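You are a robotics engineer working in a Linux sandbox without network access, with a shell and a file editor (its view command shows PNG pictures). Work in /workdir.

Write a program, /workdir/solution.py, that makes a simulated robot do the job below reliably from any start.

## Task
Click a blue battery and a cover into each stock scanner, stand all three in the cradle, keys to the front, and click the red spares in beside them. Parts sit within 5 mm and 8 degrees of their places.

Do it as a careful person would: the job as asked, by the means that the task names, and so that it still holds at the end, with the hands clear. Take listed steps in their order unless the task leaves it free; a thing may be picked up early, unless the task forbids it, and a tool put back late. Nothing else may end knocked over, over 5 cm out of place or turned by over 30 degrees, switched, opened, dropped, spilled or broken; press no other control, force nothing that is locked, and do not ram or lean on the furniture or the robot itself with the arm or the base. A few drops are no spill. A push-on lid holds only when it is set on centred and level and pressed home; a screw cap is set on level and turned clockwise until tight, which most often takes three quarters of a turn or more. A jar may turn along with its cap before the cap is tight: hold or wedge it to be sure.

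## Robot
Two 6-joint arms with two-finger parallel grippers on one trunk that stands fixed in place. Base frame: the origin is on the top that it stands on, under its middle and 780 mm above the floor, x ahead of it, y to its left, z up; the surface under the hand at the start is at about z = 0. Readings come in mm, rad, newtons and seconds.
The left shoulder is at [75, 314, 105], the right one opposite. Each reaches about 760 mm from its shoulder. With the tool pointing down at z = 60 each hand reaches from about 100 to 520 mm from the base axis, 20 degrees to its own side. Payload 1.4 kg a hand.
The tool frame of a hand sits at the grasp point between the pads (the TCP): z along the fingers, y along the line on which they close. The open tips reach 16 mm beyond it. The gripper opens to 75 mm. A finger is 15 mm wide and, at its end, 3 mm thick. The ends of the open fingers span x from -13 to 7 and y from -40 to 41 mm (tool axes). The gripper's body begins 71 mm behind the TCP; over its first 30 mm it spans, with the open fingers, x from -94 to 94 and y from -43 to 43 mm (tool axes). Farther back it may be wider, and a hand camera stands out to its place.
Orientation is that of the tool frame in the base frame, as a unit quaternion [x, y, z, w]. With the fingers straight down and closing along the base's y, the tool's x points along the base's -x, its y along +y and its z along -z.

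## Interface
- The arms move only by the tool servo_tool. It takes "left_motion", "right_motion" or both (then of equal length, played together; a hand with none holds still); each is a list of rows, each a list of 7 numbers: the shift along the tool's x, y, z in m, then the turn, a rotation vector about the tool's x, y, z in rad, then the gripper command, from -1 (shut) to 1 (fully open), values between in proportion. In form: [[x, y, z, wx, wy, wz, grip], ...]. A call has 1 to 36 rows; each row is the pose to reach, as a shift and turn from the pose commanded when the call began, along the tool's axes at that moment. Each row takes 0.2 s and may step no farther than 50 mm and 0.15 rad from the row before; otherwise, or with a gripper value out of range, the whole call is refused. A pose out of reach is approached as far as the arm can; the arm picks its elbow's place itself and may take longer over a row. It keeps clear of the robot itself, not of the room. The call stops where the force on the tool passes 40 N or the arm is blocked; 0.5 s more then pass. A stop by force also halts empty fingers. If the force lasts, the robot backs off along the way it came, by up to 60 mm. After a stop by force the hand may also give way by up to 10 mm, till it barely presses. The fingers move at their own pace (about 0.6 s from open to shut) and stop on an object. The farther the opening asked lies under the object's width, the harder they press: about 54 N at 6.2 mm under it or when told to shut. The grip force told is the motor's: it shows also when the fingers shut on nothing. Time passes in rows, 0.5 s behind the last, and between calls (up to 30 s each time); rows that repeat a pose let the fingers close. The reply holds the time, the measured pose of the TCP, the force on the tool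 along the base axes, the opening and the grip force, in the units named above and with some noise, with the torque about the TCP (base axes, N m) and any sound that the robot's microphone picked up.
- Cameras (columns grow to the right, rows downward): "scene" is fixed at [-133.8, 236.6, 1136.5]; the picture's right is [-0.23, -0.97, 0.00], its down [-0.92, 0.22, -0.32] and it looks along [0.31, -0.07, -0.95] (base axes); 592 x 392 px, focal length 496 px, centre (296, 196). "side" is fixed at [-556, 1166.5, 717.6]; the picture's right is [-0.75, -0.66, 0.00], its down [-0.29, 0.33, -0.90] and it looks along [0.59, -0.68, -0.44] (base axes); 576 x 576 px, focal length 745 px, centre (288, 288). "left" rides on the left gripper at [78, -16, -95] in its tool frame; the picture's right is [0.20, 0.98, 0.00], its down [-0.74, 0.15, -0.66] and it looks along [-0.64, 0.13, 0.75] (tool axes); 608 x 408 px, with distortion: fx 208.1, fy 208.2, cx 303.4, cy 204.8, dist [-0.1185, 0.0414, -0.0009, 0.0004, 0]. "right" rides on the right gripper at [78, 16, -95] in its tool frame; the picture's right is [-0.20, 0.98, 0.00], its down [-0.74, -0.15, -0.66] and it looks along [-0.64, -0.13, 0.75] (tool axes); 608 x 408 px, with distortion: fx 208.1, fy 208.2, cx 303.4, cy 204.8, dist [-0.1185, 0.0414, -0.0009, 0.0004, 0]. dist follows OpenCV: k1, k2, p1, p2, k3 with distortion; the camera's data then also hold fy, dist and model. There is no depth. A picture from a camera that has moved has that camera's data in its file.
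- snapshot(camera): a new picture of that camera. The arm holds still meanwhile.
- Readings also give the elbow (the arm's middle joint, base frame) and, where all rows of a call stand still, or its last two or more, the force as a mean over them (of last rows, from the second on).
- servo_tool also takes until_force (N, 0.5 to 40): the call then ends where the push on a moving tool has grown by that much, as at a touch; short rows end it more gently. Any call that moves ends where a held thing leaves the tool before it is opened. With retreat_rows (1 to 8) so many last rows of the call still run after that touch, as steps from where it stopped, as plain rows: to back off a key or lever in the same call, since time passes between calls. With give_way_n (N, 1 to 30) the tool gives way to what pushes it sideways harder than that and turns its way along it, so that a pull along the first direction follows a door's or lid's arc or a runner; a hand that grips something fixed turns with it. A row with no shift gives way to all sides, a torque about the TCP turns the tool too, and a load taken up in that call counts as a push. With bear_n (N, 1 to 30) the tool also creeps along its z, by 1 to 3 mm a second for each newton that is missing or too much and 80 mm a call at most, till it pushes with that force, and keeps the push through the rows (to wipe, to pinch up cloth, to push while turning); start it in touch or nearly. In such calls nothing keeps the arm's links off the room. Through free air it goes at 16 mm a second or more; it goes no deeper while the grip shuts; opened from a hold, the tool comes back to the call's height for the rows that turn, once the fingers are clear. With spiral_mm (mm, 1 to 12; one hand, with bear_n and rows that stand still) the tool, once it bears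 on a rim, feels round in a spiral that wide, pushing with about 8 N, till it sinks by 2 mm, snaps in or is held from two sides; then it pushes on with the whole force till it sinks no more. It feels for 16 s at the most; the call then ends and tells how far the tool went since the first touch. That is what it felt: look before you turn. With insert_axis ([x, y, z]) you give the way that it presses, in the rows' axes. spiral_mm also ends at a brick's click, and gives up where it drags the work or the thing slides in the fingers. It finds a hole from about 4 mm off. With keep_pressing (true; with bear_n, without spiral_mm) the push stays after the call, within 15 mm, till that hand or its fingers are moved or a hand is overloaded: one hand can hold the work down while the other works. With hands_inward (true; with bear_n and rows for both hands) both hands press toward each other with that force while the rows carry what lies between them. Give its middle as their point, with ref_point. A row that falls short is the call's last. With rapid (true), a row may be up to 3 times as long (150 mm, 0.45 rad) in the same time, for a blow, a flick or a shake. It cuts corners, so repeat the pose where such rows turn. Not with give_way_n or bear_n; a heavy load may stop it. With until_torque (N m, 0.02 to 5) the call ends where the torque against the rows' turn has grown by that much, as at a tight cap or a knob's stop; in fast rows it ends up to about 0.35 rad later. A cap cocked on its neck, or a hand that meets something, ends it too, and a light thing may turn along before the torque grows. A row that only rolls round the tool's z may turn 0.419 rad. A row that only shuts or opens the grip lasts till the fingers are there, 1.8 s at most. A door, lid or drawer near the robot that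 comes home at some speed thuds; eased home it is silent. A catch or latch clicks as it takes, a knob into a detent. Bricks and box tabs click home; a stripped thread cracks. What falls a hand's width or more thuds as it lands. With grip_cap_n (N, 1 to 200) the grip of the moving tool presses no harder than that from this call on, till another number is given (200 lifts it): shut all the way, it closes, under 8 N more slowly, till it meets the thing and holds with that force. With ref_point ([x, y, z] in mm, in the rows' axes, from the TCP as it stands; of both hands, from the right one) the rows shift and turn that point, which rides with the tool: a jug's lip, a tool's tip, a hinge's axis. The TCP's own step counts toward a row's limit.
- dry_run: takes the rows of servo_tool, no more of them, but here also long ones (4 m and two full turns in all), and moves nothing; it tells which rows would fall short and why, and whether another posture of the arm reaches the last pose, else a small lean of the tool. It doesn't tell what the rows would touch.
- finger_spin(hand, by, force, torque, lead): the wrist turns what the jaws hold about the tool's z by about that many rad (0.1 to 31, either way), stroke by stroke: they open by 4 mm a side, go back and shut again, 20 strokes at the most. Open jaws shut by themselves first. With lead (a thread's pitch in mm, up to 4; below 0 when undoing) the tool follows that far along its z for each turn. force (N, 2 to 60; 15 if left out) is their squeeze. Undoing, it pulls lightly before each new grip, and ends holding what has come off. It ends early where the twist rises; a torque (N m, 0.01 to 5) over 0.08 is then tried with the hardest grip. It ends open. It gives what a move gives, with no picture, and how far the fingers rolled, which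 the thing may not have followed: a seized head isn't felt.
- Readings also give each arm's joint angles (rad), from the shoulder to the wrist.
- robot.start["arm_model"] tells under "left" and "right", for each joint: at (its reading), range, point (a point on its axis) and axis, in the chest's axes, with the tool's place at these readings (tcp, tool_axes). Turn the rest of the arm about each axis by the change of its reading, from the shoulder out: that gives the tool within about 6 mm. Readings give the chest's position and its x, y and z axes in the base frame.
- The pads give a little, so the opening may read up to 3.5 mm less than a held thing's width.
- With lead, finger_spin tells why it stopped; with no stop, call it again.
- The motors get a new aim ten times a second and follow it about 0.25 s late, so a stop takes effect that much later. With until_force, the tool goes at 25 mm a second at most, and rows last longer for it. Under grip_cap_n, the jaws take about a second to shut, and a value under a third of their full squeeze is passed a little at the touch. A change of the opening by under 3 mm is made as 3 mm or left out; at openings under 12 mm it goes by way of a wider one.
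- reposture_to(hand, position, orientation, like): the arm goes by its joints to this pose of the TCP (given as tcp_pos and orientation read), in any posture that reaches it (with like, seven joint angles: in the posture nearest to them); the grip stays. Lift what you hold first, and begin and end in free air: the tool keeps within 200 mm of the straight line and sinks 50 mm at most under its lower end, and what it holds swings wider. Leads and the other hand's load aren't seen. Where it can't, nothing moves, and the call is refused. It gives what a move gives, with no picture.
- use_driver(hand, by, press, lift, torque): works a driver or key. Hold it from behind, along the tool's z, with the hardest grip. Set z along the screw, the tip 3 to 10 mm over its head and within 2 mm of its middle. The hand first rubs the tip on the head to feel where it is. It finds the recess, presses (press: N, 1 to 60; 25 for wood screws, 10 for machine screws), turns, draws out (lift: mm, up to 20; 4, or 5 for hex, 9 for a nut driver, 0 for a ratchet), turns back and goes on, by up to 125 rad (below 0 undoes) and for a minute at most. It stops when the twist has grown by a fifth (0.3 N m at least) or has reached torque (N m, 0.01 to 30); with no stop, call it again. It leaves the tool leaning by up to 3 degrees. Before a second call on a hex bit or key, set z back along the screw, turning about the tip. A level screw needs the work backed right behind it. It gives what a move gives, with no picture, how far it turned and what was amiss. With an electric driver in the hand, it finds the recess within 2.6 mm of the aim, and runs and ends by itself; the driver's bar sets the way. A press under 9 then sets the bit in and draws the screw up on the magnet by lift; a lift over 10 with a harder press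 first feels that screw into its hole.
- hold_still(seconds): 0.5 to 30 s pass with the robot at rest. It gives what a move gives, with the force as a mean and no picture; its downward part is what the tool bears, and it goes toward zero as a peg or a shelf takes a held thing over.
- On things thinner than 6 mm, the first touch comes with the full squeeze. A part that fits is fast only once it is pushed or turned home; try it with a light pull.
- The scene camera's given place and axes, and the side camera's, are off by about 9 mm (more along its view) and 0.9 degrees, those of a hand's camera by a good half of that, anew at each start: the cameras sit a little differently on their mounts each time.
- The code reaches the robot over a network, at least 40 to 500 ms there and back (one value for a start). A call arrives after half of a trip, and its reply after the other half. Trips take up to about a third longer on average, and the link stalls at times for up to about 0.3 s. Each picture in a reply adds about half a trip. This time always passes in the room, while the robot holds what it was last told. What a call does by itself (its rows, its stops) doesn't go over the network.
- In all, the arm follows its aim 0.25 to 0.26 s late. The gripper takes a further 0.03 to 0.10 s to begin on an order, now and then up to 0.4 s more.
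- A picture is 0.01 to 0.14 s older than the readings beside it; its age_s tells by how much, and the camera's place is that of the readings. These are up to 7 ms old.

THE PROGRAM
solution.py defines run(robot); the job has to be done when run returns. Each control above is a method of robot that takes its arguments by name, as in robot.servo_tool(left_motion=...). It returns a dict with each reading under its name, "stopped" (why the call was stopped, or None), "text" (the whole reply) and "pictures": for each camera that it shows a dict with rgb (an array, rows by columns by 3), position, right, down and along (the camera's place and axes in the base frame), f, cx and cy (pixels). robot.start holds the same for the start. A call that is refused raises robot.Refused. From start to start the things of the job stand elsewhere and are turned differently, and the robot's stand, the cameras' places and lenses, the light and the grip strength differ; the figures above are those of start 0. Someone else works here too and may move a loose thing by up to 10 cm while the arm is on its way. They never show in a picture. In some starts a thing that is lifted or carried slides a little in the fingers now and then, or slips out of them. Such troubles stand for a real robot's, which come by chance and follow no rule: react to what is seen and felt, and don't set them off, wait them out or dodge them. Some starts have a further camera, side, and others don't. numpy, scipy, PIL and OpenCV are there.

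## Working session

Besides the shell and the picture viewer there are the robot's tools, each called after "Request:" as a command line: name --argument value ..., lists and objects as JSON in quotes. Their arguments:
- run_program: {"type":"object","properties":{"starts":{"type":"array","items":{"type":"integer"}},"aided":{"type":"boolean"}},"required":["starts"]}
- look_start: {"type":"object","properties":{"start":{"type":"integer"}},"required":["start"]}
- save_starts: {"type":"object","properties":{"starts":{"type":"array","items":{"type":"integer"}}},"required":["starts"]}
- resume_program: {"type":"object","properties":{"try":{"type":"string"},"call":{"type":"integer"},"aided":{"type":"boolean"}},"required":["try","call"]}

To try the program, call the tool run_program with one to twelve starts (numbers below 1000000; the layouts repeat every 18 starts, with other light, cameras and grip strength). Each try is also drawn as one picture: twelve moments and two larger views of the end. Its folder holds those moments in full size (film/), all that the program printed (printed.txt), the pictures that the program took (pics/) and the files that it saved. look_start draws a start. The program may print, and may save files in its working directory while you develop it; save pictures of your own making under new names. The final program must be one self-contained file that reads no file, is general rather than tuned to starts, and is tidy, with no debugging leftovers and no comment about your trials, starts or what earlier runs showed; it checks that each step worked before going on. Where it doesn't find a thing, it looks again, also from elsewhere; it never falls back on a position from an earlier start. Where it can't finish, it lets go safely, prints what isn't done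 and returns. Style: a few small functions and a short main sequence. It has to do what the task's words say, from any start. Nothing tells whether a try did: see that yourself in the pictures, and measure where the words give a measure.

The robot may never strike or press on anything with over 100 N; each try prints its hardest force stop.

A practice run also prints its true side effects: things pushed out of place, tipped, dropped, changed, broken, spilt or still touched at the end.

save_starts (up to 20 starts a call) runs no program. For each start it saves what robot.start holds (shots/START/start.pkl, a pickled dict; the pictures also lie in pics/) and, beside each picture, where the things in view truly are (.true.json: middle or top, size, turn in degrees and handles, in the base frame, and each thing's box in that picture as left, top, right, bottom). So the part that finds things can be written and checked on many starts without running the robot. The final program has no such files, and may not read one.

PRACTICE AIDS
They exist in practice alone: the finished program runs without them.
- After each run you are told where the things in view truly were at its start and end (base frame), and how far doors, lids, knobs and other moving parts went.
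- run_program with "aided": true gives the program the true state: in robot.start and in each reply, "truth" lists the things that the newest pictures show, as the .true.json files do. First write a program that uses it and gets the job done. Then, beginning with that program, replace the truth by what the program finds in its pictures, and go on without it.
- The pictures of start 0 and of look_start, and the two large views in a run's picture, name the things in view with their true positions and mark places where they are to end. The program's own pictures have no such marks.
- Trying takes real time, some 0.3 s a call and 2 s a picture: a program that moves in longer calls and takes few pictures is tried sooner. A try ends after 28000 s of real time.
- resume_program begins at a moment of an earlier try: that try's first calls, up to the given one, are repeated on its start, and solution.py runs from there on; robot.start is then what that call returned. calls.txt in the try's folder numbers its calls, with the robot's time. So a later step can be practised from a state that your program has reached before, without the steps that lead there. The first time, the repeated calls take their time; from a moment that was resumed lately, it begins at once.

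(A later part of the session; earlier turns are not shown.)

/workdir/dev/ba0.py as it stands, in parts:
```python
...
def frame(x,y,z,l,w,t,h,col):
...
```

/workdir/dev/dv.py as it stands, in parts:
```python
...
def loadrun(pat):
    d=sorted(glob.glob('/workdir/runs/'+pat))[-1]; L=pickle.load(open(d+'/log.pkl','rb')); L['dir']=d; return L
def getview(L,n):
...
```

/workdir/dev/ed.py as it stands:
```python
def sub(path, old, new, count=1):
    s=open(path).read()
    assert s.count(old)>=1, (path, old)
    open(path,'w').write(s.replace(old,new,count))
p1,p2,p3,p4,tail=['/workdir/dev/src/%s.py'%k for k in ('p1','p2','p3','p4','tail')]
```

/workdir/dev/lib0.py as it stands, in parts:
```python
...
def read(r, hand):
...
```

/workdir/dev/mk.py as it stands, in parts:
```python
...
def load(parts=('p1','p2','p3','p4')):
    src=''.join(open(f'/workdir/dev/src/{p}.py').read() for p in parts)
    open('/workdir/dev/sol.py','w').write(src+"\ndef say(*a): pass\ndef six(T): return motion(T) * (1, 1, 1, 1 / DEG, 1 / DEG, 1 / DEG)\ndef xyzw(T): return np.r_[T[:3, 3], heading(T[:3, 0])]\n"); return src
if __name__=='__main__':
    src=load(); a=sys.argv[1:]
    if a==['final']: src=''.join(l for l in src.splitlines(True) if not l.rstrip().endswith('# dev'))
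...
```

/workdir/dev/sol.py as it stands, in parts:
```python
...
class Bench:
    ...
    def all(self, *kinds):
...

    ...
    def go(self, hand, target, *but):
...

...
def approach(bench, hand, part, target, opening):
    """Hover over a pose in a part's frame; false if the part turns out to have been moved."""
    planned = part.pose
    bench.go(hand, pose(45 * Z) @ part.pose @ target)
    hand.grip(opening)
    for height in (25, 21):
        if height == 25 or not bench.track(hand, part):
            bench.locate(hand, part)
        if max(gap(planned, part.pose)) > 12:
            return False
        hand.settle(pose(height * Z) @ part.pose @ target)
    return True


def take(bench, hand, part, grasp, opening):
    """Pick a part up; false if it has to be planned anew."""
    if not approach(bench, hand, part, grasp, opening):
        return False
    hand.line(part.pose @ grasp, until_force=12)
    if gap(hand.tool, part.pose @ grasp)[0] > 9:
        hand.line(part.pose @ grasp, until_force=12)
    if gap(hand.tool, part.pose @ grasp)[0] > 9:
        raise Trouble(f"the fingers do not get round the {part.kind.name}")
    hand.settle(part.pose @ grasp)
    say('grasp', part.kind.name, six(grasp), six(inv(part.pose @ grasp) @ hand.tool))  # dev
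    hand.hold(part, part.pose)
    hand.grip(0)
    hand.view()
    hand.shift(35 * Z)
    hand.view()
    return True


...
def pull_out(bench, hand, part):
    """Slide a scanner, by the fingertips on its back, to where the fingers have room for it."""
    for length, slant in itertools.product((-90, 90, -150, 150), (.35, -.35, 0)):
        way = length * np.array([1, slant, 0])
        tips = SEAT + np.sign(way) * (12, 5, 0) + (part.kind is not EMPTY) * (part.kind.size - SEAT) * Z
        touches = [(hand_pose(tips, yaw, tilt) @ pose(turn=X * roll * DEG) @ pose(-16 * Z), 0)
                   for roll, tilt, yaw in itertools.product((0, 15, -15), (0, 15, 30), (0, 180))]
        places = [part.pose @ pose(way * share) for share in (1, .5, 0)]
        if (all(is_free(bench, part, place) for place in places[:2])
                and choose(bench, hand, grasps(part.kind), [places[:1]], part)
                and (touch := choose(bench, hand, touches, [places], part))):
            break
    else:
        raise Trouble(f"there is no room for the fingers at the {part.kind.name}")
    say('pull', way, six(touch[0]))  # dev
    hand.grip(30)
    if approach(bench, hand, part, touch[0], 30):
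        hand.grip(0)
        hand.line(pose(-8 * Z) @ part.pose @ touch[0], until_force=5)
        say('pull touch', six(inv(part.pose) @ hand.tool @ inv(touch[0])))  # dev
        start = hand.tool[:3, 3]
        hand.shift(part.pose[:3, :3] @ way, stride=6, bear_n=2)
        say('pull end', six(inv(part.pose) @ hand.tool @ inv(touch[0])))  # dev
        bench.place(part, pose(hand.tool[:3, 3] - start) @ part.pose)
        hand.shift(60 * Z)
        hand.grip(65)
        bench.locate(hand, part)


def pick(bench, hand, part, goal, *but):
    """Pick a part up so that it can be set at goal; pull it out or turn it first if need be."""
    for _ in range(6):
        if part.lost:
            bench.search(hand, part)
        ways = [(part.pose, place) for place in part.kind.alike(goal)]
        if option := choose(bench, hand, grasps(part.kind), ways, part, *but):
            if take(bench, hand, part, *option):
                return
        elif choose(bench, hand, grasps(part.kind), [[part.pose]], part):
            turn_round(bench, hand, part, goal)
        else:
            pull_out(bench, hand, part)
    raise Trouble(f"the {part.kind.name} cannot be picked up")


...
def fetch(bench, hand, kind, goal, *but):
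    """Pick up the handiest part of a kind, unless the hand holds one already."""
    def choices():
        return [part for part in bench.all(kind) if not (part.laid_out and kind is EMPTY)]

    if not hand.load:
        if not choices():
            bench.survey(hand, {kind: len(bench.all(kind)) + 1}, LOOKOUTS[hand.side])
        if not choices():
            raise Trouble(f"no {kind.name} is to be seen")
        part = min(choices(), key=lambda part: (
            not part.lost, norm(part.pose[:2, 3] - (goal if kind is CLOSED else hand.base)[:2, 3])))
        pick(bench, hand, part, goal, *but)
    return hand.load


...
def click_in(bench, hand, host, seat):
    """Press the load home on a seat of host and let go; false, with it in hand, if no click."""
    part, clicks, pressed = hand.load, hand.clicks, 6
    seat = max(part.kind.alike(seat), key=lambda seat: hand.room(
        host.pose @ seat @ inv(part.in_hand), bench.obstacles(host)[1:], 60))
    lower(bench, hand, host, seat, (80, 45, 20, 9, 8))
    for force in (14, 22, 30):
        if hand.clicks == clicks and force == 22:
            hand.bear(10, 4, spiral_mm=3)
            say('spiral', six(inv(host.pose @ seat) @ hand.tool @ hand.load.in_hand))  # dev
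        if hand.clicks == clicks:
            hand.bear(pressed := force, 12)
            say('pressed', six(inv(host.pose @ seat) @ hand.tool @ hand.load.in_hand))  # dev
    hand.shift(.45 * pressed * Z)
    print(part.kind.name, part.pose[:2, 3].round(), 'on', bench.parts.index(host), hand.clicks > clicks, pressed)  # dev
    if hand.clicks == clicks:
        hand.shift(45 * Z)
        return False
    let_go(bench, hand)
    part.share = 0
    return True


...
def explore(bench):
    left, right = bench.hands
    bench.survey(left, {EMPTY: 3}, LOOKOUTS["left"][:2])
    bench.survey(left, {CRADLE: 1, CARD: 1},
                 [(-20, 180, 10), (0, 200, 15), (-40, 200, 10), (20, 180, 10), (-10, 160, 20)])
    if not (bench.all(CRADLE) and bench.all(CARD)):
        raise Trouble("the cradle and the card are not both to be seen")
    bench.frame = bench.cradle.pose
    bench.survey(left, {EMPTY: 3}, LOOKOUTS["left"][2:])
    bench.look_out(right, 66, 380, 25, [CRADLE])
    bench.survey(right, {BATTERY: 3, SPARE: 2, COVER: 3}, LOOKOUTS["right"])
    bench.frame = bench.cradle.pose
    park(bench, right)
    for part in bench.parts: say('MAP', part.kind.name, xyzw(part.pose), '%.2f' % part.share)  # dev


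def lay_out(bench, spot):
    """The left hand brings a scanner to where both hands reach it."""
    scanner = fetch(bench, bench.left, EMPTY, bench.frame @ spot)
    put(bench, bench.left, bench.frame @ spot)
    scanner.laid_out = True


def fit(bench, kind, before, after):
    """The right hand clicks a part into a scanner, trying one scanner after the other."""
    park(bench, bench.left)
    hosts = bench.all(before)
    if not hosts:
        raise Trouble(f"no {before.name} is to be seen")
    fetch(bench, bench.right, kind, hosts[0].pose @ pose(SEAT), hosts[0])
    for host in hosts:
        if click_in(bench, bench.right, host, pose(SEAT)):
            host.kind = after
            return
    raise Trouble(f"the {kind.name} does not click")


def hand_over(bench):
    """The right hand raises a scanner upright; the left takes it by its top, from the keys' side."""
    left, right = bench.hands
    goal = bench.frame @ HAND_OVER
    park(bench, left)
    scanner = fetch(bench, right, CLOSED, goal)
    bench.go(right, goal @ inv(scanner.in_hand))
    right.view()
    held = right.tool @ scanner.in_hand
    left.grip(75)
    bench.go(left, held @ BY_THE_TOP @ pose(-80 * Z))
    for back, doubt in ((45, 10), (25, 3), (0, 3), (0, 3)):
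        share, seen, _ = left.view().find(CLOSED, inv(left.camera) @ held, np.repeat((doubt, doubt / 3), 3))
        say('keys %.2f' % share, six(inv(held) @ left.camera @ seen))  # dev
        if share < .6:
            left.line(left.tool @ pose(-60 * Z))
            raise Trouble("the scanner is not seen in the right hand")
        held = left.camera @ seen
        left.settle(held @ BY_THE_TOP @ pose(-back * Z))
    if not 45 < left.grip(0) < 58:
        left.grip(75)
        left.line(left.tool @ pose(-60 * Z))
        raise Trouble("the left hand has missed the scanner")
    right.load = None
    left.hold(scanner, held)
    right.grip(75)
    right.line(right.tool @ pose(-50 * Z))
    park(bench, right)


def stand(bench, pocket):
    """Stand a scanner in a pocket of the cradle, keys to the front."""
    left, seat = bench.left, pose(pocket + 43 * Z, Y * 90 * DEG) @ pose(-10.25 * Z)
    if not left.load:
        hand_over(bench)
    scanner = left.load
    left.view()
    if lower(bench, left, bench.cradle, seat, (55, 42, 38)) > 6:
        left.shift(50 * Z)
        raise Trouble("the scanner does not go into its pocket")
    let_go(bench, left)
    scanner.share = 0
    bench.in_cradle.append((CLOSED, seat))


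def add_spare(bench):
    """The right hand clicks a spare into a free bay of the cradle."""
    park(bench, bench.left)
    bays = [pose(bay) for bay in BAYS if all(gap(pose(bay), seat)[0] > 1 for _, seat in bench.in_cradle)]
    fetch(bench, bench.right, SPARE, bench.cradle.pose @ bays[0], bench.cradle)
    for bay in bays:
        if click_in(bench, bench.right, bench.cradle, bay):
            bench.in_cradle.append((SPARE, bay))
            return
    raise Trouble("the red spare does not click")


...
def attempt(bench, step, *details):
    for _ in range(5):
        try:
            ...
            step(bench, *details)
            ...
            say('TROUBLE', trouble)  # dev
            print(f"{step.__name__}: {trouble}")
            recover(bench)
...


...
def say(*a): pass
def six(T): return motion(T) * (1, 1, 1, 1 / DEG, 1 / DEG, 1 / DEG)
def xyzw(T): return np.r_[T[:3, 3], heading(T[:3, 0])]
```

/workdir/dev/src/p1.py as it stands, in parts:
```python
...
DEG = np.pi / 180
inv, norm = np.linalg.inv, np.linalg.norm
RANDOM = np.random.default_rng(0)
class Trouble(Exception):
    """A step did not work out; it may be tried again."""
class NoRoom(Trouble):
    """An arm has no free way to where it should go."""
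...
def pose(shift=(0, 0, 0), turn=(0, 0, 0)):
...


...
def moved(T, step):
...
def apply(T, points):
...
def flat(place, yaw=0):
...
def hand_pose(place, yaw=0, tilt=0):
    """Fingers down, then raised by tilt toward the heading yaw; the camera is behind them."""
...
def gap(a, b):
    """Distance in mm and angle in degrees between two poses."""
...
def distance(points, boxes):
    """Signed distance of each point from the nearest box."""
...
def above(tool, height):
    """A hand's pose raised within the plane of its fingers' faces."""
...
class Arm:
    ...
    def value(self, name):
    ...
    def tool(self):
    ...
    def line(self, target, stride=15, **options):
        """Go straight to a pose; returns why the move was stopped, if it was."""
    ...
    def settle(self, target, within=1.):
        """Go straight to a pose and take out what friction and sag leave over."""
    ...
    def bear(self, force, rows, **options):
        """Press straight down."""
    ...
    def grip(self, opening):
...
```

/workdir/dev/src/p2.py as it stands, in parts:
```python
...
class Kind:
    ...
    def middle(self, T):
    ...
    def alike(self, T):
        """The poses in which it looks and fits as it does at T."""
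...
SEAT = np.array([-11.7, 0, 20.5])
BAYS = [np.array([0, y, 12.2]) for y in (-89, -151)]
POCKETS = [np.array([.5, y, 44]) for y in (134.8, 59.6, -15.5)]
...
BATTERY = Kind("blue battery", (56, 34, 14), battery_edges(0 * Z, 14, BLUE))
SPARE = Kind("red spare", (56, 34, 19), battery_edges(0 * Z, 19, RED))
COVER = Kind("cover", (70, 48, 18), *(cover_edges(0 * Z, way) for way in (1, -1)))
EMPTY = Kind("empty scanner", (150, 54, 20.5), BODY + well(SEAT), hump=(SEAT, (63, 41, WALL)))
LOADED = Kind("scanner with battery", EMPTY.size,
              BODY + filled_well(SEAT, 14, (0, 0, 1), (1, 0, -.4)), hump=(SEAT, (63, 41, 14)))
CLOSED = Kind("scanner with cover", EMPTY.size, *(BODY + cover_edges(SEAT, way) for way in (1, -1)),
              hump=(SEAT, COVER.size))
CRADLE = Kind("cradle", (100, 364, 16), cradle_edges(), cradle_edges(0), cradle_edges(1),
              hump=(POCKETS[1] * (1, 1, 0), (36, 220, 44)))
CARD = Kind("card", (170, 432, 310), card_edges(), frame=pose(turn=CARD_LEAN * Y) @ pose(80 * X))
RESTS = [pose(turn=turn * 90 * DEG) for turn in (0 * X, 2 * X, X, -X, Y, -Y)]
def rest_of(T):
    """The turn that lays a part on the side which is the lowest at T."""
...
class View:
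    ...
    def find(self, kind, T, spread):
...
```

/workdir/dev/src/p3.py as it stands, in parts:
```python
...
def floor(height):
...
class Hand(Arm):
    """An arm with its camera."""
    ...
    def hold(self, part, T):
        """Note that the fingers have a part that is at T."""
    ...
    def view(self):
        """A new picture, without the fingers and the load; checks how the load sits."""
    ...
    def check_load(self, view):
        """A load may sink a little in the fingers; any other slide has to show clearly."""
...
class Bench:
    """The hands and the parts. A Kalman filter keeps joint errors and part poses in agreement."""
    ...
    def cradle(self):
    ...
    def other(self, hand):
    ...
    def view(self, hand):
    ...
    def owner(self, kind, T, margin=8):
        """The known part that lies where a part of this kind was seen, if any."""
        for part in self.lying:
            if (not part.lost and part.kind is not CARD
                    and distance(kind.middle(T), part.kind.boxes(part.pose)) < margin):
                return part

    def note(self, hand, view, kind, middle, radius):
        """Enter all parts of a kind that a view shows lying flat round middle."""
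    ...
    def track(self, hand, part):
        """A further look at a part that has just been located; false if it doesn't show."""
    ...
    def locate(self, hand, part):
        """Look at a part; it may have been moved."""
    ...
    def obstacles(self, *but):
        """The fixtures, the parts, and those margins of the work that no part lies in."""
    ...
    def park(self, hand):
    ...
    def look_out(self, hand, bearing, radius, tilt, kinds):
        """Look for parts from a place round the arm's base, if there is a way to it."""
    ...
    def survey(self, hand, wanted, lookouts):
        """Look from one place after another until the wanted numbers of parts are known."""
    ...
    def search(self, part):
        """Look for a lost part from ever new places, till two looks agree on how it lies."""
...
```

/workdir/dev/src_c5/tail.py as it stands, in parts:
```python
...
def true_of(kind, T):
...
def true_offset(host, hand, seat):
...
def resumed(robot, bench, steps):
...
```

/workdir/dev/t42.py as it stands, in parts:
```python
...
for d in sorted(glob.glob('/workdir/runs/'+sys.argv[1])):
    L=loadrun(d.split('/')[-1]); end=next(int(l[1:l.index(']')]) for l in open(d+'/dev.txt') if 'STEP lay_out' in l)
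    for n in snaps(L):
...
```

```bash
cd /workdir/dev && cat > /tmp/e.py <<'EOF'
from ed import *
sub(p3,'''        for part in self.lying:
            if (not part.lost and part.kind is not CARD
                    and distance(kind.middle(T), part.kind.boxes(part.pose)) < margin):
                return part
''','''        for part in self.lying:
            built_in = (kind, part.kind) in ((BATTERY, LOADED), (COVER, CLOSED))
            boxes = part.kind.boxes(part.pose)[:1 + built_in]
            if not part.lost and part.kind is not CARD and distance(kind.middle(T), boxes) < margin:
                return part
''')
EOF
PYTHONPATH=. python3 /tmp/e.py; cat > src/p4.py <<'EOF'


# ---------------------------------------------------------------- handling

TIGHT, ENOUGH, PLENTY = -4, 2, 5
GRASP_HEIGHTS = {BATTERY: 25, SPARE: 27, COVER: 24}
LEANS = (0, 45, 62, 78, 92)
# Places to lay things down and to hand a scanner over, in the cradle's frame.
SPOTS = [(x, y, 0) for y in (-283, -420, -510, 310) for x in (-38, 44, -122, 135)]
HAND_OVER = hand_pose((-25, -260, 122), 90, 65) @ inv(hand_pose((15, 0, 18), 180))
BY_THE_TOP = pose((-58, 0, 10), -Y * 90 * DEG) @ hand_pose(0 * Z, 0, 20)
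# Bearing, radius and tilt of the places from which each hand looks for its parts.
LOOKOUTS = {"left": [(70, 230, 20), (52, 330, 25), (45, 300, 15), (60, 380, 20), (90, 230, 15),
                     (50, 200, 10)],
            "right": [(35, 260, 10), (15, 400, 20), (15, 300, 10), (25, 180, 0), (25, 380, 10),
                      (5, 380, 10), (45, 200, 10), (0, 230, 5), (60, 280, 10)]}


def grasps(kind, T, shifts=(0,), tilts=(0, 10, 20, 35, 42), widest=60):
    """Poses of the hand in the frame of a part that lies at T, each with its opening."""
    rest = rest_of(T)
    level = pose(kind.size * Z / 2) @ inv(rest)
    ground, top = apply(inv(level), kind.hull)[:, 2].min(), np.abs(rest[2, :3]) @ kind.size / 2
    height = ground + GRASP_HEIGHTS.get(kind, 18) if rest is RESTS[0] else max(ground + 19, top - 15)
    for tilt, shift, yaw in itertools.product(tilts, shifts, (0, 180, 90, -90)):
        grasp = level @ hand_pose((*shift * rest[:2, 0], height + abs(tilt) / 20), yaw, tilt)
        span = np.abs(grasp[:3, 1]) @ kind.size
        on_the_hump = kind.is_scanner and span < 50 and grasp[0, 3] < 35
        if span < widest and not on_the_hump:
            yield grasp, min(75, span + 11)


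def room_at(hand, boxes, kind, place, grasp, opening):
    """The room for a hand that grips a part at a place, and on the way down to it."""
    boxes = boxes + [floor(apply(place, kind.hull)[:, 2].min() - 5)]
    room = min(PLENTY, hand.room(place @ grasp, boxes, opening))
    return room if room < TIGHT else min(room, hand.room(above(place @ grasp, 45), boxes, opening))


def choose(bench, hand, part, options, start, goals, least=ENOUGH):
    """The first grasp and opening with about the most room at start and at a goal, if any."""
    room, best = functools.partial(room_at, hand, bench.obstacles(part), part.kind), None
    for option in options:
        at_start = room(start, *option)
        for goal in goals:
            if at_start >= least and (at_both := min(at_start, room(goal, *option))) >= least:
                best, least = option, at_both + 1
        if least > PLENTY:
            break
    return best


def roomiest(bench, hand, goals, *but):
    """The first of the goals where the hand has enough room with its load, else the best."""
    boxes, best, most = bench.obstacles(*but), None, 2 * TIGHT
    for goal in goals:
        room = room_at(hand, boxes, hand.load.kind, goal, inv(hand.load.in_hand), hand.span + 11)
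        if room > most:
            best, most = goal, room
        if most >= ENOUGH:
            break
    return best


def is_free(bench, part, place, margin=12):
    points = np.vstack([part.kind.hull, part.kind.hull * (.66, 0, 1)])
    return distance(apply(place, points), bench.obstacles(part)).min() > margin


def free_places(bench, part, lean):
    """Poses to set a part down in: flat, or leaning so that it tips onto its underside."""
    places = (bench.frame @ flat(spot, yaw) for spot in SPOTS for yaw in range(-90, 270, 30))
    pivots = [(axis, np.cross(axis, Z) * part.kind.size / 2) for axis in (X, -X, Y, -Y)]
    return [place @ pose(pivot, axis * lean * DEG) @ pose(-pivot)
            for place in itertools.islice((one for one in places if is_free(bench, part, one)), 40)
            for axis, pivot in pivots[:4 if lean else 1]]


def approach(bench, hand, part, target, opening):
    """Hover over a pose in a part's frame; false if the part turns out to have been moved."""
    planned = part.pose
    bench.go(hand, above(part.pose @ target, 45))
    hand.grip(opening)
    for height in (25, 21):
        if height == 25 or not bench.track(hand, part):
            bench.locate(hand, part)
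        if max(gap(planned, part.pose)) > 12:
            return False
        hand.settle(above(part.pose @ target, height))
    return True


def take(bench, hand, part, grasp, opening):
    """Pick a part up; false if that has to be planned anew."""
    say('take', hand.side, part.kind.name, six(grasp), opening)  # dev
    if not approach(bench, hand, part, grasp, opening):
        return False
    for _ in range(2):
        hand.line(part.pose @ grasp, until_force=12)
        if gap(hand.tool, part.pose @ grasp)[0] < 9:
            break
    else:
        raise Trouble(f"the fingers do not get round the {part.kind.name}")
    hand.settle(part.pose @ grasp)
    say('grasp', part.kind.name, six(inv(part.pose @ grasp) @ hand.tool))  # dev
    hand.hold(part, part.pose)
    hand.grip(0)
    hand.view()
    hand.shift(35 * Z)
    hand.view()
    return True


def let_go(bench, hand, leaning=False):
    """Open the fingers and draw them clear."""
    part, opening, hand.load = hand.load, max(hand.span, hand.value("width")) + 12, None
    bench.place(part, hand.tool @ part.in_hand)
    hand.grip(min(75, opening))
    hand.line(hand.tool @ pose(-70 * Z) if leaning else pose(50 * Z) @ hand.tool)


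def put(bench, hand, places):
    """Set the load down in one of the places; false if there is room in none."""
    part, place = hand.load, roomiest(bench, hand, places)
    if place is None:
        return False
    bench.go(hand, pose(45 * Z) @ place @ inv(part.in_hand))
    hand.view()
    hand.settle(pose(28 * Z) @ place @ inv(part.in_hand))
    hand.line(pose(-16 * Z) @ place @ inv(part.in_hand), until_force=8)
    say('put', xyzw(place), place[2, :3] * 100, six(inv(place) @ hand.tool @ part.in_hand))  # dev
    part.lost = place[2, 2] < .9
    let_go(bench, hand, leaning=part.lost)
    if not part.lost:
        bench.locate(hand, part)
    return True


def set_down(bench, hand):
    if not any(put(bench, hand, free_places(bench, hand.load, lean)) for lean in LEANS):
        raise NoRoom(f"there is no room to set the {hand.load.kind.name} down")


def lay_anew(bench, part, suits, least):
    """Either hand lays a part in a place that suits, or tips it back toward its underside."""
    shifts = (0, 45, -45) if part.kind.is_scanner else (0,)
    options = list(grasps(part.kind, part.pose, shifts, (0, 20, 40, -20, -40), 72))
    hands = [hand for hand in bench.hands if not hand.load
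             and choose(bench, hand, part, options, part.pose, [part.pose], least)]
    tilt = np.arccos(min(1, part.pose[2, 2])) / DEG
    for lean in (lean for lean in LEANS if hands and lean < max(1, tilt - 8)):
        places = [place for place in free_places(bench, part, lean) if lean or suits(place)]
        for hand in hands:
            if option := choose(bench, hand, part, options, part.pose, places, least):
                say('lay anew', hand.side, lean, len(places))  # dev
                if take(bench, hand, part, *option) and not put(bench, hand, places):
                    set_down(bench, hand)
                return True
    return False


def pull_out(bench, hand, part):
    """Slide an empty scanner, by the fingertips in its well, to where the fingers have room."""
    if part.kind is not EMPTY or part.pose[2, 2] < .97:
        return False
    for length, slant in itertools.product((-90, 90, -150, 150), (.35, -.35, 0)):
        way = length * np.array([1, slant, 0])
        tips, end = SEAT + np.sign(way) * (12, 5, 0), part.pose @ pose(way)
        touches = [(hand_pose(tips, yaw, tilt) @ pose(turn=X * roll * DEG) @ pose(-16 * Z), 0)
                   for roll, tilt, yaw in itertools.product((0, 15, -15), (0, 15, 30), (0, 180))]
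        if (all(is_free(bench, part, T, ENOUGH) for T in (end, part.pose @ pose(way / 2)))
                and choose(bench, hand, part, grasps(EMPTY, end), end, [end])
                and (touch := choose(bench, hand, part, touches, part.pose, [end]))):
            break
    else:
        return False
    say('pull', way, six(touch[0]))  # dev
    hand.grip(30)
    if approach(bench, hand, part, touch[0], 30):
        hand.grip(0)
        hand.line(pose(-8 * Z) @ part.pose @ touch[0], until_force=5)
        start = hand.tool[:3, 3]
        hand.shift(part.pose[:3, :3] @ way, stride=6, bear_n=2)
        say('pull end', six(inv(part.pose) @ hand.tool @ inv(touch[0])))  # dev
        bench.place(part, pose(hand.tool[:3, 3] - start) @ part.pose)
        hand.shift(60 * Z)
        hand.grip(65)
        bench.locate(hand, part)
    return True


def pick(bench, hand, part, goals, shifts=(0,)):
    """Pick a part up so that it can be set at a goal; lay it anew or pull it out if need be."""
    def plan(T, least=ENOUGH):
        return rest_of(T) is RESTS[0] and choose(
            bench, hand, part, grasps(part.kind, T, shifts), T, goals, least)

    for _ in range(8):
        if hand.load:
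            return
        if part.lost:
            bench.search(part)
        for least in (ENOUGH, TIGHT):
            if option := plan(part.pose, least):
                take(bench, hand, part, *option)
            if option or lay_anew(bench, part, plan, least) or pull_out(bench, hand, part):
                break
        else:
            break
    raise Trouble(f"the {part.kind.name} cannot be picked up")


def handiest(bench, hand, kind, near):
    """The part of a kind to deal with next: the held one, a fallen one, else a free one near by."""
    def waiting():
        return [part for part in bench.all(kind) if not (part.laid_out and kind is EMPTY)]

    def rank(part):
        cramped = not choose(bench, hand, part, grasps(kind, part.pose), part.pose, [part.pose])
        return (part.vain_searches, not (part.lost or part.astray), cramped,
                norm((part.pose - near)[:2, 3]))

    if hand.load:
        return hand.load
    if all(part.vain_searches for part in waiting()):
        known = sum(not part.lost for part in bench.all(kind))
        bench.survey(hand, {kind: known + 1}, LOOKOUTS[hand.side])
    if not waiting():
        raise Trouble(f"no {kind.name} is to be seen")
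    part = min(waiting(), key=rank)
    if part.lost:
        bench.search(part)
    return part


def lower(bench, hand, host, seat, heights):
    """Bring the load over a seat of host by sight and set it in; returns how high it stays."""
    def over(height):
        return pose(height * Z) @ host.pose @ seat @ inv(hand.load.in_hand)

    if host.lost:
        bench.search(host)
    for _ in range(3):
        planned = host.pose
        bench.go(hand, over(heights[0]))
        bench.locate(hand, host)
        if max(gap(planned, host.pose)) < 15:
            break
    for height in heights[1:-1]:
        hand.settle(over(height), .6)
        bench.track(hand, host)
        true_offset(host, hand, seat)  # dev
    hand.settle(over(heights[-1]), .6)
    say('over', six(inv(host.pose @ seat) @ hand.tool @ hand.load.in_hand))  # dev
    hand.line(over(-6), until_force=6)
    say('touch', six(inv(host.pose @ seat) @ hand.tool @ hand.load.in_hand))  # dev
    if (hand.tool - over(0))[2, 3] > 2.5:
        hand.bear(8, 4, spiral_mm=4)
        say('spiral', six(inv(host.pose @ seat) @ hand.tool @ hand.load.in_hand))  # dev
    return (hand.tool - over(0))[2, 3]


def click_in(bench, hand, host, seat):
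    """Press the load home on a seat of host and let go; false, with it in hand, if no click."""
    part, clicks, pressed = hand.load, hand.clicks, 6
    goal = roomiest(bench, hand, part.kind.alike(host.pose @ seat), host)
    if goal is None:
        say('no room at seat')  # dev
        return False
    seat = inv(host.pose) @ goal
    lower(bench, hand, host, seat, (80, 45, 20, 9, 8))
    for force in (14, 22, 30):
        if hand.clicks == clicks and force == 22:
            hand.bear(10, 4, spiral_mm=3)
            say('spiral', six(inv(host.pose @ seat) @ hand.tool @ hand.load.in_hand))  # dev
        if hand.clicks == clicks:
            hand.bear(pressed := force, 12)
            say('pressed', six(inv(host.pose @ seat) @ hand.tool @ hand.load.in_hand))  # dev
    hand.shift(.45 * pressed * Z)
    print(part.kind.name, part.pose[:2, 3].round(), 'on', bench.parts.index(host), hand.clicks > clicks, pressed)  # dev
    if hand.clicks == clicks:
        hand.shift(45 * Z)
        return False
    let_go(bench, hand)
    part.share = 0
    return True


def recover(bench, afresh):
    """After a trouble: note what was dropped, lift the hands; afresh, set their loads down too."""
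    for hand in bench.hands:
        if hand.load and not hand.holding:
            say('DROP', hand.side, hand.load.kind.name, hand.load.kind.middle(hand.tool @ hand.load.in_hand))  # dev
            hand.load.lost = True
            let_go(bench, hand)
        elif hand.tool[2, 3] < 90:
            hand.shift((90 - hand.tool[2, 3]) * Z)
        if hand.load and afresh:
            set_down(bench, hand)


# ---------------------------------------------------------------- the job

def explore(bench):
    """Find the parts, the cradle and the card behind it."""
    left, right = bench.hands
    bench.survey(left, {EMPTY: 3}, LOOKOUTS["left"][:2])
    bench.survey(left, {CRADLE: 1, CARD: 1},
                 [(-20, 180, 10), (0, 200, 15), (-40, 200, 10), (20, 180, 10), (-10, 160, 20)])
    if not (bench.all(CRADLE) and bench.all(CARD)):
        raise Trouble("the cradle and the card are not both to be seen")
    bench.frame = bench.cradle.pose
    bench.survey(left, {EMPTY: 3}, LOOKOUTS["left"][2:])
    bench.look_out(right, 66, 380, 25, [CRADLE])
    bench.survey(right, {BATTERY: 3, SPARE: 2, COVER: 3}, LOOKOUTS["right"])
    bench.frame = bench.cradle.pose
    for part in bench.parts: say('MAP', part.kind.name, xyzw(part.pose), '%.2f' % part.share)  # dev


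def lay_out(bench, to_go):
    """The left hand brings a scanner to where both hands reach it."""
    scanner = handiest(bench, bench.left, EMPTY, bench.left.base)
    spots = [bench.frame @ flat(spot, -90) for spot in SPOTS[:4]]
    spots = [spot for spot in spots if is_free(bench, scanner, spot)][:to_go]
    pick(bench, bench.left, scanner, spots, (0, -20, 20))
    if not put(bench, bench.left, spots):
        raise NoRoom("there is no room to lay the scanner out")
    scanner.laid_out = True


def fit(bench, kind, before, after):
    """The right hand clicks a part into a scanner, trying one scanner after the other."""
    hosts = list(RANDOM.permutation(bench.all(before)))
    if not hosts:
        raise Trouble(f"no {before.name} is to be seen")
    part = handiest(bench, bench.right, kind, bench.right.base)
    pick(bench, bench.right, part, kind.alike(hosts[0].pose @ pose(SEAT)))
    for host in hosts:
        if click_in(bench, bench.right, host, pose(SEAT)):
            host.kind = after
            return
    raise Trouble(f"the {kind.name} does not click")


def hand_over(bench, scanner):
    """The right hand raises a scanner upright; the left takes its top, from the keys' side."""
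    (left, right), goal = bench.hands, bench.frame @ HAND_OVER
    pick(bench, right, scanner, [goal], (15, 30))
    bench.go(right, goal @ inv(scanner.in_hand))
    right.view()
    held = right.tool @ scanner.in_hand
    left.grip(75)
    bench.go(left, held @ BY_THE_TOP @ pose(-80 * Z), alone=False)
    for back, doubt in ((45, 10), (25, 3), (0, 3), (0, 3)):
        sight = left.view().find(CLOSED, inv(left.camera) @ held, np.repeat((doubt, doubt / 3), 3))
        say('keys %.2f' % sight.share, six(inv(held) @ left.camera @ sight.pose))  # dev
        if sight.share < .6:
            break
        held = left.camera @ sight.pose
        left.settle(held @ BY_THE_TOP @ pose(-back * Z))
    if sight.share < .6 or not 45 < left.grip(0) < 58:
        left.grip(75)
        left.line(left.tool @ pose(-60 * Z))
        raise Trouble("the left hand does not get hold of the scanner")
    right.load = None
    left.hold(scanner, held)
    right.grip(75)
    right.line(right.tool @ pose(-50 * Z))
    bench.park(right)


def stand(bench, pocket):
    """Stand a scanner in a pocket of the cradle, keys to the front."""
    left, seat = bench.left, pose(pocket + 43 * Z, Y * 90 * DEG) @ pose(-10.25 * Z)
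    scanner = left.load or handiest(bench, bench.right, CLOSED, bench.frame @ HAND_OVER)
    if scanner.in_hand is None and rest_of(scanner.pose) is not RESTS[0] and (option := choose(
            bench, left, scanner, grasps(CLOSED, scanner.pose, (-55,)), scanner.pose,
            [bench.cradle.pose @ seat])):
        take(bench, left, scanner, *option)
    if not left.load:
        hand_over(bench, scanner)
    left.view()
    if lower(bench, left, bench.cradle, seat, (55, 42, 38)) > 6:
        left.shift(50 * Z)
        raise Trouble("the scanner does not go into its pocket")
    let_go(bench, left)
    sight = left.view().find(CLOSED, inv(left.camera) @ bench.cradle.pose @ seat, (3,) * 6)  # dev
    say('stood %.2f %d' % (sight.share, sight.support), six(inv(bench.cradle.pose @ seat) @ left.camera @ sight.pose))  # dev
    scanner.share = 0
    bench.in_cradle.append((CLOSED, seat))


def add_spare(bench):
    """The right hand clicks a spare into a free bay of the cradle."""
    bays = [pose(bay) for bay in BAYS
            if all(gap(pose(bay), seat)[0] > 1 for _, seat in bench.in_cradle)]
    spare = handiest(bench, bench.right, SPARE, bench.right.base)
    pick(bench, bench.right, spare, SPARE.alike(bench.cradle.pose @ bays[0]))
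    for bay in bays:
        if click_in(bench, bench.right, bench.cradle, bay):
            bench.in_cradle.append((SPARE, bay))
            return
    raise Trouble("the red spare does not click")


def clear_away(bench):
    """Set down what the hands still hold and take them clear of the work."""
    for hand in bench.hands:
        with contextlib.suppress(NoRoom):
            recover(bench, afresh=True)
        if hand.load:
            hand.shift(-hand.tool[2, 3] * Z, until_force=8)
            let_go(bench, hand)
        bench.park(hand)


def attempt(bench, step, *details):
    """Try a step till it works; false if it never does."""
    for failures in range(9):
        try:
            if failures:
                recover(bench, afresh=failures % 3 == 0)
            say('STEP', step.__name__)  # dev
            step(bench, *details)
            return True
        except (Trouble, bench.left.robot.Refused) as trouble:
            say('TROUBLE', trouble)  # dev
            print(f"{step.__name__}: {trouble}")
    return False


def run(robot):
    bench = Bench(robot)
    steps = ([(explore,)] + [(lay_out, to_go) for to_go in (3, 2, 1)]
             + [(fit, BATTERY, EMPTY, LOADED)] * 3 + [(fit, COVER, LOADED, CLOSED)] * 3
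             + [(stand, pocket) for pocket in POCKETS] + [(add_spare,)] * 2)
    bench, steps = resumed(robot, bench, steps)  # dev
    while steps and attempt(bench, *steps[0]):
        steps.pop(0)
        bench.left_to_do = len(steps)  # dev
    attempt(bench, clear_away)
    print("Not done: " + ", ".join(step[0].__name__ for step in steps) if steps else "All done.")
EOF
python3 - <<'EOF'
import re
s=open('/workdir/dev/mk.py').read()
s=s.replace('def say(*a): pass\\n','def say(*a): pass\\ndef true_of(*a): pass\\n')
open('/workdir/dev/mk.py','w').write(s)
EOF
python3 mk.py && python3 -c "import sol"; cat t37.py
```

```text
from dv import *
import sys,sol
sol.say=lambda *a:print(*a)
L=loadrun(sys.argv[1])
for n in map(int,sys.argv[2:]):
    v=getview(L,n); st=L['states'][n-1]; h=st['hands'][v.side=='right']; p=st['parts'][h['load'][1]]
    o=types.SimpleNamespace(load=types.SimpleNamespace(kind=globals()[p['kind'][1]],in_hand=p['in_hand']),mount=v.mount,tool=v.tool,as_gripped=h['as_gripped'])
    t=time.time(); Hand.check_load(o,v); print(n,time.time()-t)
```

```bash
cd /workdir/dev && cat > t43.py <<'EOF'
# re-judge in-hand checks in which the slid fit was better
from dv import *
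import sys,sol,re
out=[]
sol.say=lambda *a:out.append(' '.join(map(str,a)))
np.set_printoptions(precision=0)
for d in sorted(glob.glob('/workdir/runs/'+sys.argv[1])):
    L=None
    for l in open(d+'/dev.txt'):
        m=re.match(r'\[(\d+)\] inhand ([a-z ]+) (\d\.\d\d)[ \d-]* \[.*?\] (\d\.\d\d)',l)
        if m and float(m[4])>max(.5,float(m[3])+.1):
            L=L or loadrun(d.split('/')[-1]); n=int(m[1])
            v=getview(L,n); st=L['states'][n-1]; h=st['hands'][v.side=='right']; p=st['parts'][h['load'][1]]
            o=types.SimpleNamespace(load=types.SimpleNamespace(kind=globals()[p['kind'][1]],in_hand=p['in_hand']),mount=v.mount,tool=v.tool,as_gripped=h['as_gripped'])
            Hand.check_load(o,v); print(d[-10:],n,re.sub(' +',' ',out[-1])[7:],'SLID' if o.as_gripped is not h['as_gripped'] else '')
EOF
python3 t43.py '02[24]*' 2>&1 | tail -50
```

```text
24_start10 336 cover 0.60 57 [ 0. -0. 0. -0. 1. -0.] 0.81 74 [-2. -1. 1. -0. 3. -0.] SLID
24_start10 663 red spare 0.54 12 [ 1. 0. 0. -1. -0. 0.] 0.67 24 [ 1. 3. -1. -1. -1. -1.] 
24_start10 665 red spare 0.00 11 [-0. 1. 0. -0. 0. -0.] 0.89 29 [-1. 4. -0. -1. -0. -1.] SLID
24_start10 671 red spare 0.75 20 [ 1. -0. -0. 1. 0. -0.] 0.82 24 [ 1. 0. -0. 2. -0. -0.] 
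24_start10 674 red spare 0.75 20 [ 0. -0. -0. 1. -0. 0.] 0.89 28 [ 1. -0. -0. 2. -0. -1.] 
24_start10 693 red spare 0.00 -21 [-0. -0. 0. -0. -0. -0.] 0.40 6 [ 0. -3. 8. 6. 0. -1.] 
24_start10 754 red spare 0.50 20 [ 0. -0. 3. 1. 0. -0.] 0.88 27 [ 0. -1. 3. 1. 1. 0.] 
24_start10 772 red spare 0.00 -6 [ 0. -0. 2. 0. 1. -0.] 0.52 4 [ 2. 17. 0. 8. -1. -2.] 
24_start10 802 red spare 0.20 -1 [ 1. -0. -1. 0. 0. -0.] 0.58 7 [ 2. -6. 0. -1. 1. -1.] 
24_start10 807 red spare 0.25 10 [ 0. -0. -0. 0. -0. 0.] 0.00 11 [ 0. -0. -0. -0. -0. 0.] 
24_start11 707 empty scanner 0.68 83 [ 1. 1. 0. 0. -0. 0.] 0.78 80 [ 1. 1. -0. 1. -0. 0.] 
24_start12 158 blue battery 0.25 -1 [-0. 1. 0. 0. -1. -0.] 0.78 36 [ 1. 0. 0. -1. -6. -0.] SLID
24_start12 169 blue battery 0.75 35 [ 0. -0. 0. -0. 0. -0.] 0.91 48 [ 1. -0. 1. -0. -0. -0.] SLID
24_start12 174 blue battery 0.62 27 [-0. 0. -0. 0. -0. 0.] 0.81 35 [ -1. 0. 3. 1. -13. -1.] 
24_start12 197 blue battery 0.81 45 [-0. 0. -1. 0. 0. -1.] 0.97 55 [-0. 0. -1. -0. 1. -1.] 
24_start12 577 scanner with cover 0.57 36 [ 0. -0. -0. 0. 0. -0.] 0.67 89 [ 2. -0. 1. -0. 0. -0.] 
24_start12 628 red spare 0.81 41 [ 1. 1. 0. -1. 0. 0.] 0.94 58 [ 1. 2. -2. -1. -1. -0.] SLID
24_start12 651 red spare 0.73 34 [-0. 0. 1. 0. -0. 0.] 0.73 36 [-0. 2. 0. 1. -0. -0.] 
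24_start12 657 red spare 0.67 28 [-0. 0. 1. 0. -0. 0.] 0.67 29 [-0. 1. 1. 1. -0. -0.] 
24_start12 688 red spare 0.00 -28 [ 0. -0. -0. 0. -0. 0.] 0.57 14 [ 1. -7. 7. 15. -0. 0.] SLID
24_start12 694 red spare 0.64 18 [-0. -0. -0. 1. 1. 0.] 0.87 37 [-0. 1. 0. 3. 0. -0.] SLID
24_start12 722 red spare 0.56 15 [ 0. 0. 0. -0. 1. 0.] 0.60 26 [ -1. 6. -9. -22. -1. -2.] 
24_start12 770 red spare 0.00 -30 [-1. -0. -0. 0. -0. -0.] 0.75 30 [ -1. 18. -35. -13. -0. 0.] SLID
24_start12 775 red spare 0.04 -26 [ 0. 0. -0. 0. -0. 0.] 0.64 24 [ 3. -7. -14. -4. 0. 0.] SLID
024_start5 23 empty scanner 0.78 121 [ 1. 0. 0. -0. 0. -0.] 0.85 128 [ 1. 0. 0. -0. 0. -0.] 
024_start5 25 empty scanner 0.65 102 [ 1. 0. -0. -0. 0. -0.] 0.85 120 [ 1. 0. -0. -0. 0. -0.] SLID
024_start5 109 blue battery 0.72 40 [-0. -0. 0. 0. 0. -0.] 0.84 48 [-1. 0. 0. 1. 1. -1.] 
024_start7 28 empty scanner 0.60 79 [0. 1. 0. 0. 0. 0.] 0.72 93 [ 1. 1. -0. 0. 0. 0.] SLID
024_start7 381 cover 0.76 71 [ 0. -0. 1. 0. 1. 0.] 0.88 77 [ 1. -0. 0. -0. 0. -0.] 
024_start7 642 red spare 0.52 6 [-0. 0. 1. -1. -1. -1.] 0.71 32 [ 0. -3. 3. -11. -0. 0.] SLID
024_start7 651 red spare 0.65 26 [-0. 0. 0. 0. 1. -0.] 0.73 29 [ 0. 0. 1. 4. 0. -1.] 
024_start7 675 red spare 0.17 4 [-0. -0. 3. 1. -1. -0.] 0.75 21 [ 1. -6. 4. 1. -1. -2.] SLID
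024_start7 683 red spare 0.25 27 [ 1. -0. -0. 0. 0. -0.] 0.25 27 [ 1. -0. 0. 0. -0. -1.] 
024_start9 125 empty scanner 0.52 85 [ 0. -0. -0. -0. 0. -0.] 0.50 83 [ 0. -0. -0. -0. 0. -0.] 
024_start9 194 blue battery 0.85 51 [-0. -0. -0. -0. -0. -0.] 1.00 59 [-1. -0. 1. -0. 0. -0.] 
024_start9 204 blue battery 0.66 27 [-0. -0. -0. -0. -0. 0.] 0.78 44 [-1. 0. 1. 2. 1. -0.] SLID
024_start9 227 blue battery 0.75 41 [ 1. -1. 1. 0. 1. -1.] 0.91 52 [ 1. -0. -0. 1. 1. -1.] 
024_start9 405 scanner with cover 0.27 -51 [-0. 2. -3. 0. -0. 2.] 0.76 93 [ 2. -1. -33. 1. -0. 3.] SLID
024_start9 569 red spare 0.73 34 [-0. 0. 1. -0. 0. -0.] 0.83 46 [-0. 2. -0. 0. -0. -1.] 
024_start9 571 red spare 0.71 32 [-0. 0. 1. -0. -0. -0.] 0.69 32 [-0. 1. 0. 0. -0. -1.] 
024_start9 597 red spare 0.00 -23 [-0. -0. 0. 0. 0. -0.] 0.58 14 [-0. 2. 5. 5. -1. -1.] SLID
024_start9 688 red spare 0.72 18 [ 1. -0. 6. 1. -1. -0.] 0.71 19 [ 1. 2. 6. 2. -1. -2.] 
024_start9 771 red spare 0.65 26 [-0. 0. 1. -1. 0. -0.] 0.69 31 [ 0. 2. -0. -0. -1. -1.] 
024_start9 786 red spare 0.46 2 [-0. -0. 0. -0. 0. -0.] 0.23 10 [-0. 6. -2. 9. 1. 0.] 
024_start9 811 red spare 0.00 -28 [-0. 0. 0. -0. -0. -0.] 0.62 27 [ -1. -3. 3. -11. 0. 0.] SLID
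024_start9 818 red spare 0.62 15 [-0. -0. -0. 0. 0. -0.] 0.75 28 [ 1. -8. -1. 2. 1. 0.] SLID
024_start9 821 red spare 0.62 17 [ 0. -0. 0. 0. -0. -0.] 0.87 33 [ 2. -9. -1. 3. 0. -1.] SLID
024_start9 826 red spare 0.54 18 [-1. -0. -1. -0. -1. -0.] 0.92 34 [-1. -8. -1. -0. -1. -0.] SLID
024_start9 845 red spare 0.39 3 [-0. 0. 1. -0. 1. -0.] 0.83 32 [ 1. 7. 1. 0. 1. -1.] SLID
024_start9 862 red spare 0.38 -8 [-0. 0. 5. 0. 1. -0.] 0.54 18 [ -1. 1. -11. -5. -0. -0.] 
```

```bash
cd /workdir/dev && cat t39.py; for s in 7 9 10 12; do echo == $s; awk '/STEP add_spare/{f=1} f' ../runs/024_start$s/dev.txt | grep -E "inhand|grasp|STEP|TROUB|TRUE" | head -11 | cut -c1-170; done
```

```text
# zoomed overlays of in-hand fits: t39.py RUN n...
from dv import *
import sys
L=loadrun(sys.argv[1]); ims=[]
for n in map(int,sys.argv[2:]):
    v=getview(L,n); st=L['states'][n-1]; h=st['hands'][v.side=='right']; k=st['parts'][h['load'][1]]['kind'][1]
    fs=[e for e in L['log'] if e['name']=='fit' and e['pic'][0]==n and e['kind']==k]; m=len(globals()[k].looks)
    a=max(fs[:m],key=lambda e:e['share']); b=max(fs[m:],key=lambda e:e['share'])
    c=v.project(apply(a['T'],[globals()[k].size*Z/2]))[0].astype(int); s=4; w=80
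    for e in (a,b):
        im=overlay(v,[(globals()[k].looks[e['look']],e['T'])],s=s,gain=1.6,raw=v.raw.astype(float))
        ims.append(im[(c[1]-50)*s:(c[1]+50)*s,(c[0]-w)*s:(c[0]+w)*s])
Image.fromarray(np.vstack([np.hstack(ims[i:i+2]) for i in range(0,len(ims),2)])).save('/tmp/a.png')
== 7
[535] STEP add_spare
[545] grasp red spare [   0.     0.    27.  -127.3  127.3    0. ] [ 0.8  0.2 -0.1 -0.1  0.1 -0.2]
[547] inhand red spare 0.92 [-0.2  0.4 -0.1 -0.7 -0.  -0.1] 0.96 [ 0.1  1.2 -1.  -0.5 -0.9 -0.5]
[549] inhand red spare 0.90 [-0.2  0.4 -0.1 -0.7  0.   0.1] 1.00 [-0.1  0.9 -0.8 -0.8 -0.5 -0.3]
[551] inhand red spare 0.87 [-0.2  0.5 -0.2 -0.6 -0.1 -0. ] 0.94 [ 0.   1.4 -1.2 -0.2 -0.7 -0.6]
[569] grasp red spare [   0.     0.    28.8 -107.3  107.3   33.8] [0.3 0.8 0.5 0.1 0.  0.1]
[571] inhand red spare 0.78 [-0.9  0.3  1.2 -0.   0.4 -0.3] 0.85 [-0.8  1.6  0.8  0.4  0.3 -0.2]
[573] inhand red spare 0.75 [-1.   0.3  1.2  0.1  0.8 -0.5] 0.83 [-0.8  2.8  0.5  1.  -0.  -1.5]
[575] inhand red spare 0.80 [-0.9  0.3  1.1 -0.   0.1 -0.4] 0.78 [-0.8  1.9  0.7  0.7 -0.2 -1. ]
[577] inhand red spare 0.70 [-0.9  0.3  1.1 -0.1  0.1 -0.1] 0.76 [-0.8  1.9  0.6  0.5 -0.1 -0.8]
[577] TRUE red spare true-est [-0.2  1.7 -1.1] tilt 1 dyaw 0 est [-0.8  0.3 44.4 -0.2 -0.2 -0.1]
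== 9
[535] STEP add_spare
[544] grasp red spare [   0.     0.    27.  -127.3  127.3    0. ] [-0.3 -0.4  0.4  0.3 -0.  -0.1]
[546] inhand red spare 0.92 [ 0.7  0.4  0.4 -0.9 -0.1 -0. ] 0.93 [ 0.6  1.6 -1.3 -0.9 -0.4  0. ]
[548] inhand red spare 0.88 [ 0.7  0.5  0.4 -0.9  0.   0.1] 0.98 [ 0.8  1.1 -0.7 -1.2 -0.6 -0.4]
[550] inhand red spare 0.88 [ 0.6  0.6  0.2 -0.9  0.   0.2] 0.94 [ 0.6  1.6 -1.4 -1.  -0.1 -0.1]
[565] grasp red spare [   0.     0.    28.8 -107.3  107.3   33.8] [-0.3  0.5  0.2  0.  -0.1  0.2]
[567] inhand red spare 0.86 [-0.2  0.2  0.8 -0.   0.3  0. ] 0.90 [-0.1  2.   0.2  0.5  0.1 -0.3]
[569] inhand red spare 0.73 [-0.2  0.3  0.7 -0.2  0.3 -0.5] 0.85 [-0.   2.6 -0.1  0.2 -0.2 -1.1]
[571] inhand red spare 0.71 [-0.2  0.2  0.8 -0.1 -0.2 -0.2] 0.89 [ -1.5   3.8  -8.2 -22.3  -0.3  -0.8]
[577] inhand red spare 0.86 [-0.1  0.   0.1 -0.2 -0.3 -0.3] 0.75 [ 1.  -1.5  0.2 -0.6 -0.  -0.6]
[577] TRUE red spare true-est [ 1.4 -9.2  6.7] tilt 22 dyaw 2 est [-0.3  0.2 41.6 -0.2 -0.5  0.7]
== 10
[615] STEP add_spare
[626] grasp red spare [  0.    0.   28.8 107.3 107.3 -33.8] [-0.3  0.5  0.8  0.3  0.   0.1]
[628] inhand red spare 0.87 [ 0.3 -0.1  0.2 -0.2  0.6 -0.5] 0.94 [ 0.3 -2.4 -0.6 -0.8  1.2 -1.4]
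[630] inhand red spare 0.87 [ 0.3 -0.1  0.1 -0.   0.4 -0.8] 0.85 [ 0.3 -1.8 -0.5 -0.4  1.  -1.4]
[631] TROUBLE the red spare is not in the fingers
[633] STEP add_spare
[649] TROUBLE the red spare cannot be found
[649] STEP add_spare
[661] grasp red spare [   0.     0.    28.8 -107.3  107.3   33.8] [ 0.2 -0.8  0.5  0.2 -0.1 -0. ]
[663] inhand red spare 0.52 [ 0.7  0.1  0.3 -0.7 -0.4  0.3] 0.79 [ -0.5   3.9  -8.2 -21.7  -0.5  -0.6]
[665] inhand red spare 0.00 [-0.4  0.9  0.5 -0.   0.1 -0.1] 0.89 [-0.6  4.  -0.3 -1.  -0.3 -1.3]
== 12
[612] STEP add_spare
[624] grasp red spare [   0.     0.    27.  -127.3  127.3    0. ] [-0.5 -0.5  0.7  0.2  0.2 -0.1]
[626] inhand red spare 0.90 [ 0.7  0.5  0.4 -0.9  0.   0.2] 0.91 [ 0.8  2.  -1.5 -0.6 -0.5 -0.2]
[628] inhand red spare 0.79 [ 0.7  0.5  0.4 -1.  -0.   0.3] 0.94 [ 0.8  2.  -1.7 -0.8 -0.7 -0.5]
[630] inhand red spare 0.92 [ 0.   0.2 -0.1  0.1  0.1  0. ] 0.92 [-0.1  0.6 -0.6  0.4  0.1  0.1]
[645] grasp red spare [   0.     0.    28.8 -107.3  107.3   33.8] [ 0.1  0.6  0.1  0.1  0.  -0.2]
[647] inhand red spare 0.84 [-0.3  0.1  0.8  0.1  0.1  0.1] 0.87 [-0.2  1.8  0.2  0.6 -0.2 -0.6]
[649] inhand red spare 0.84 [-0.2  0.2  0.8 -0.2 -0.2 -0. ] 0.85 [-0.2  2.7 -0.2  0.5 -0.3 -0.6]
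[651] inhand red spare 0.73 [-0.2  0.2  0.8  0.1 -0.5  0.1] 0.86 [ -1.6   3.8  -8.3 -22.3  -0.3  -0.8]
[657] inhand red spare 0.67 [-0.2  0.1  0.8  0.2 -0.  -0.1] 0.93 [ -1.4   2.4  -7.7 -22.6  -0.5  -1.1]
[657] TRUE red spare true-est [ 0.9 -4.9  8.2] tilt 1 dyaw 0 est [ -1.9   2.2  34.8 -22.8   0.2  -1.1]
```

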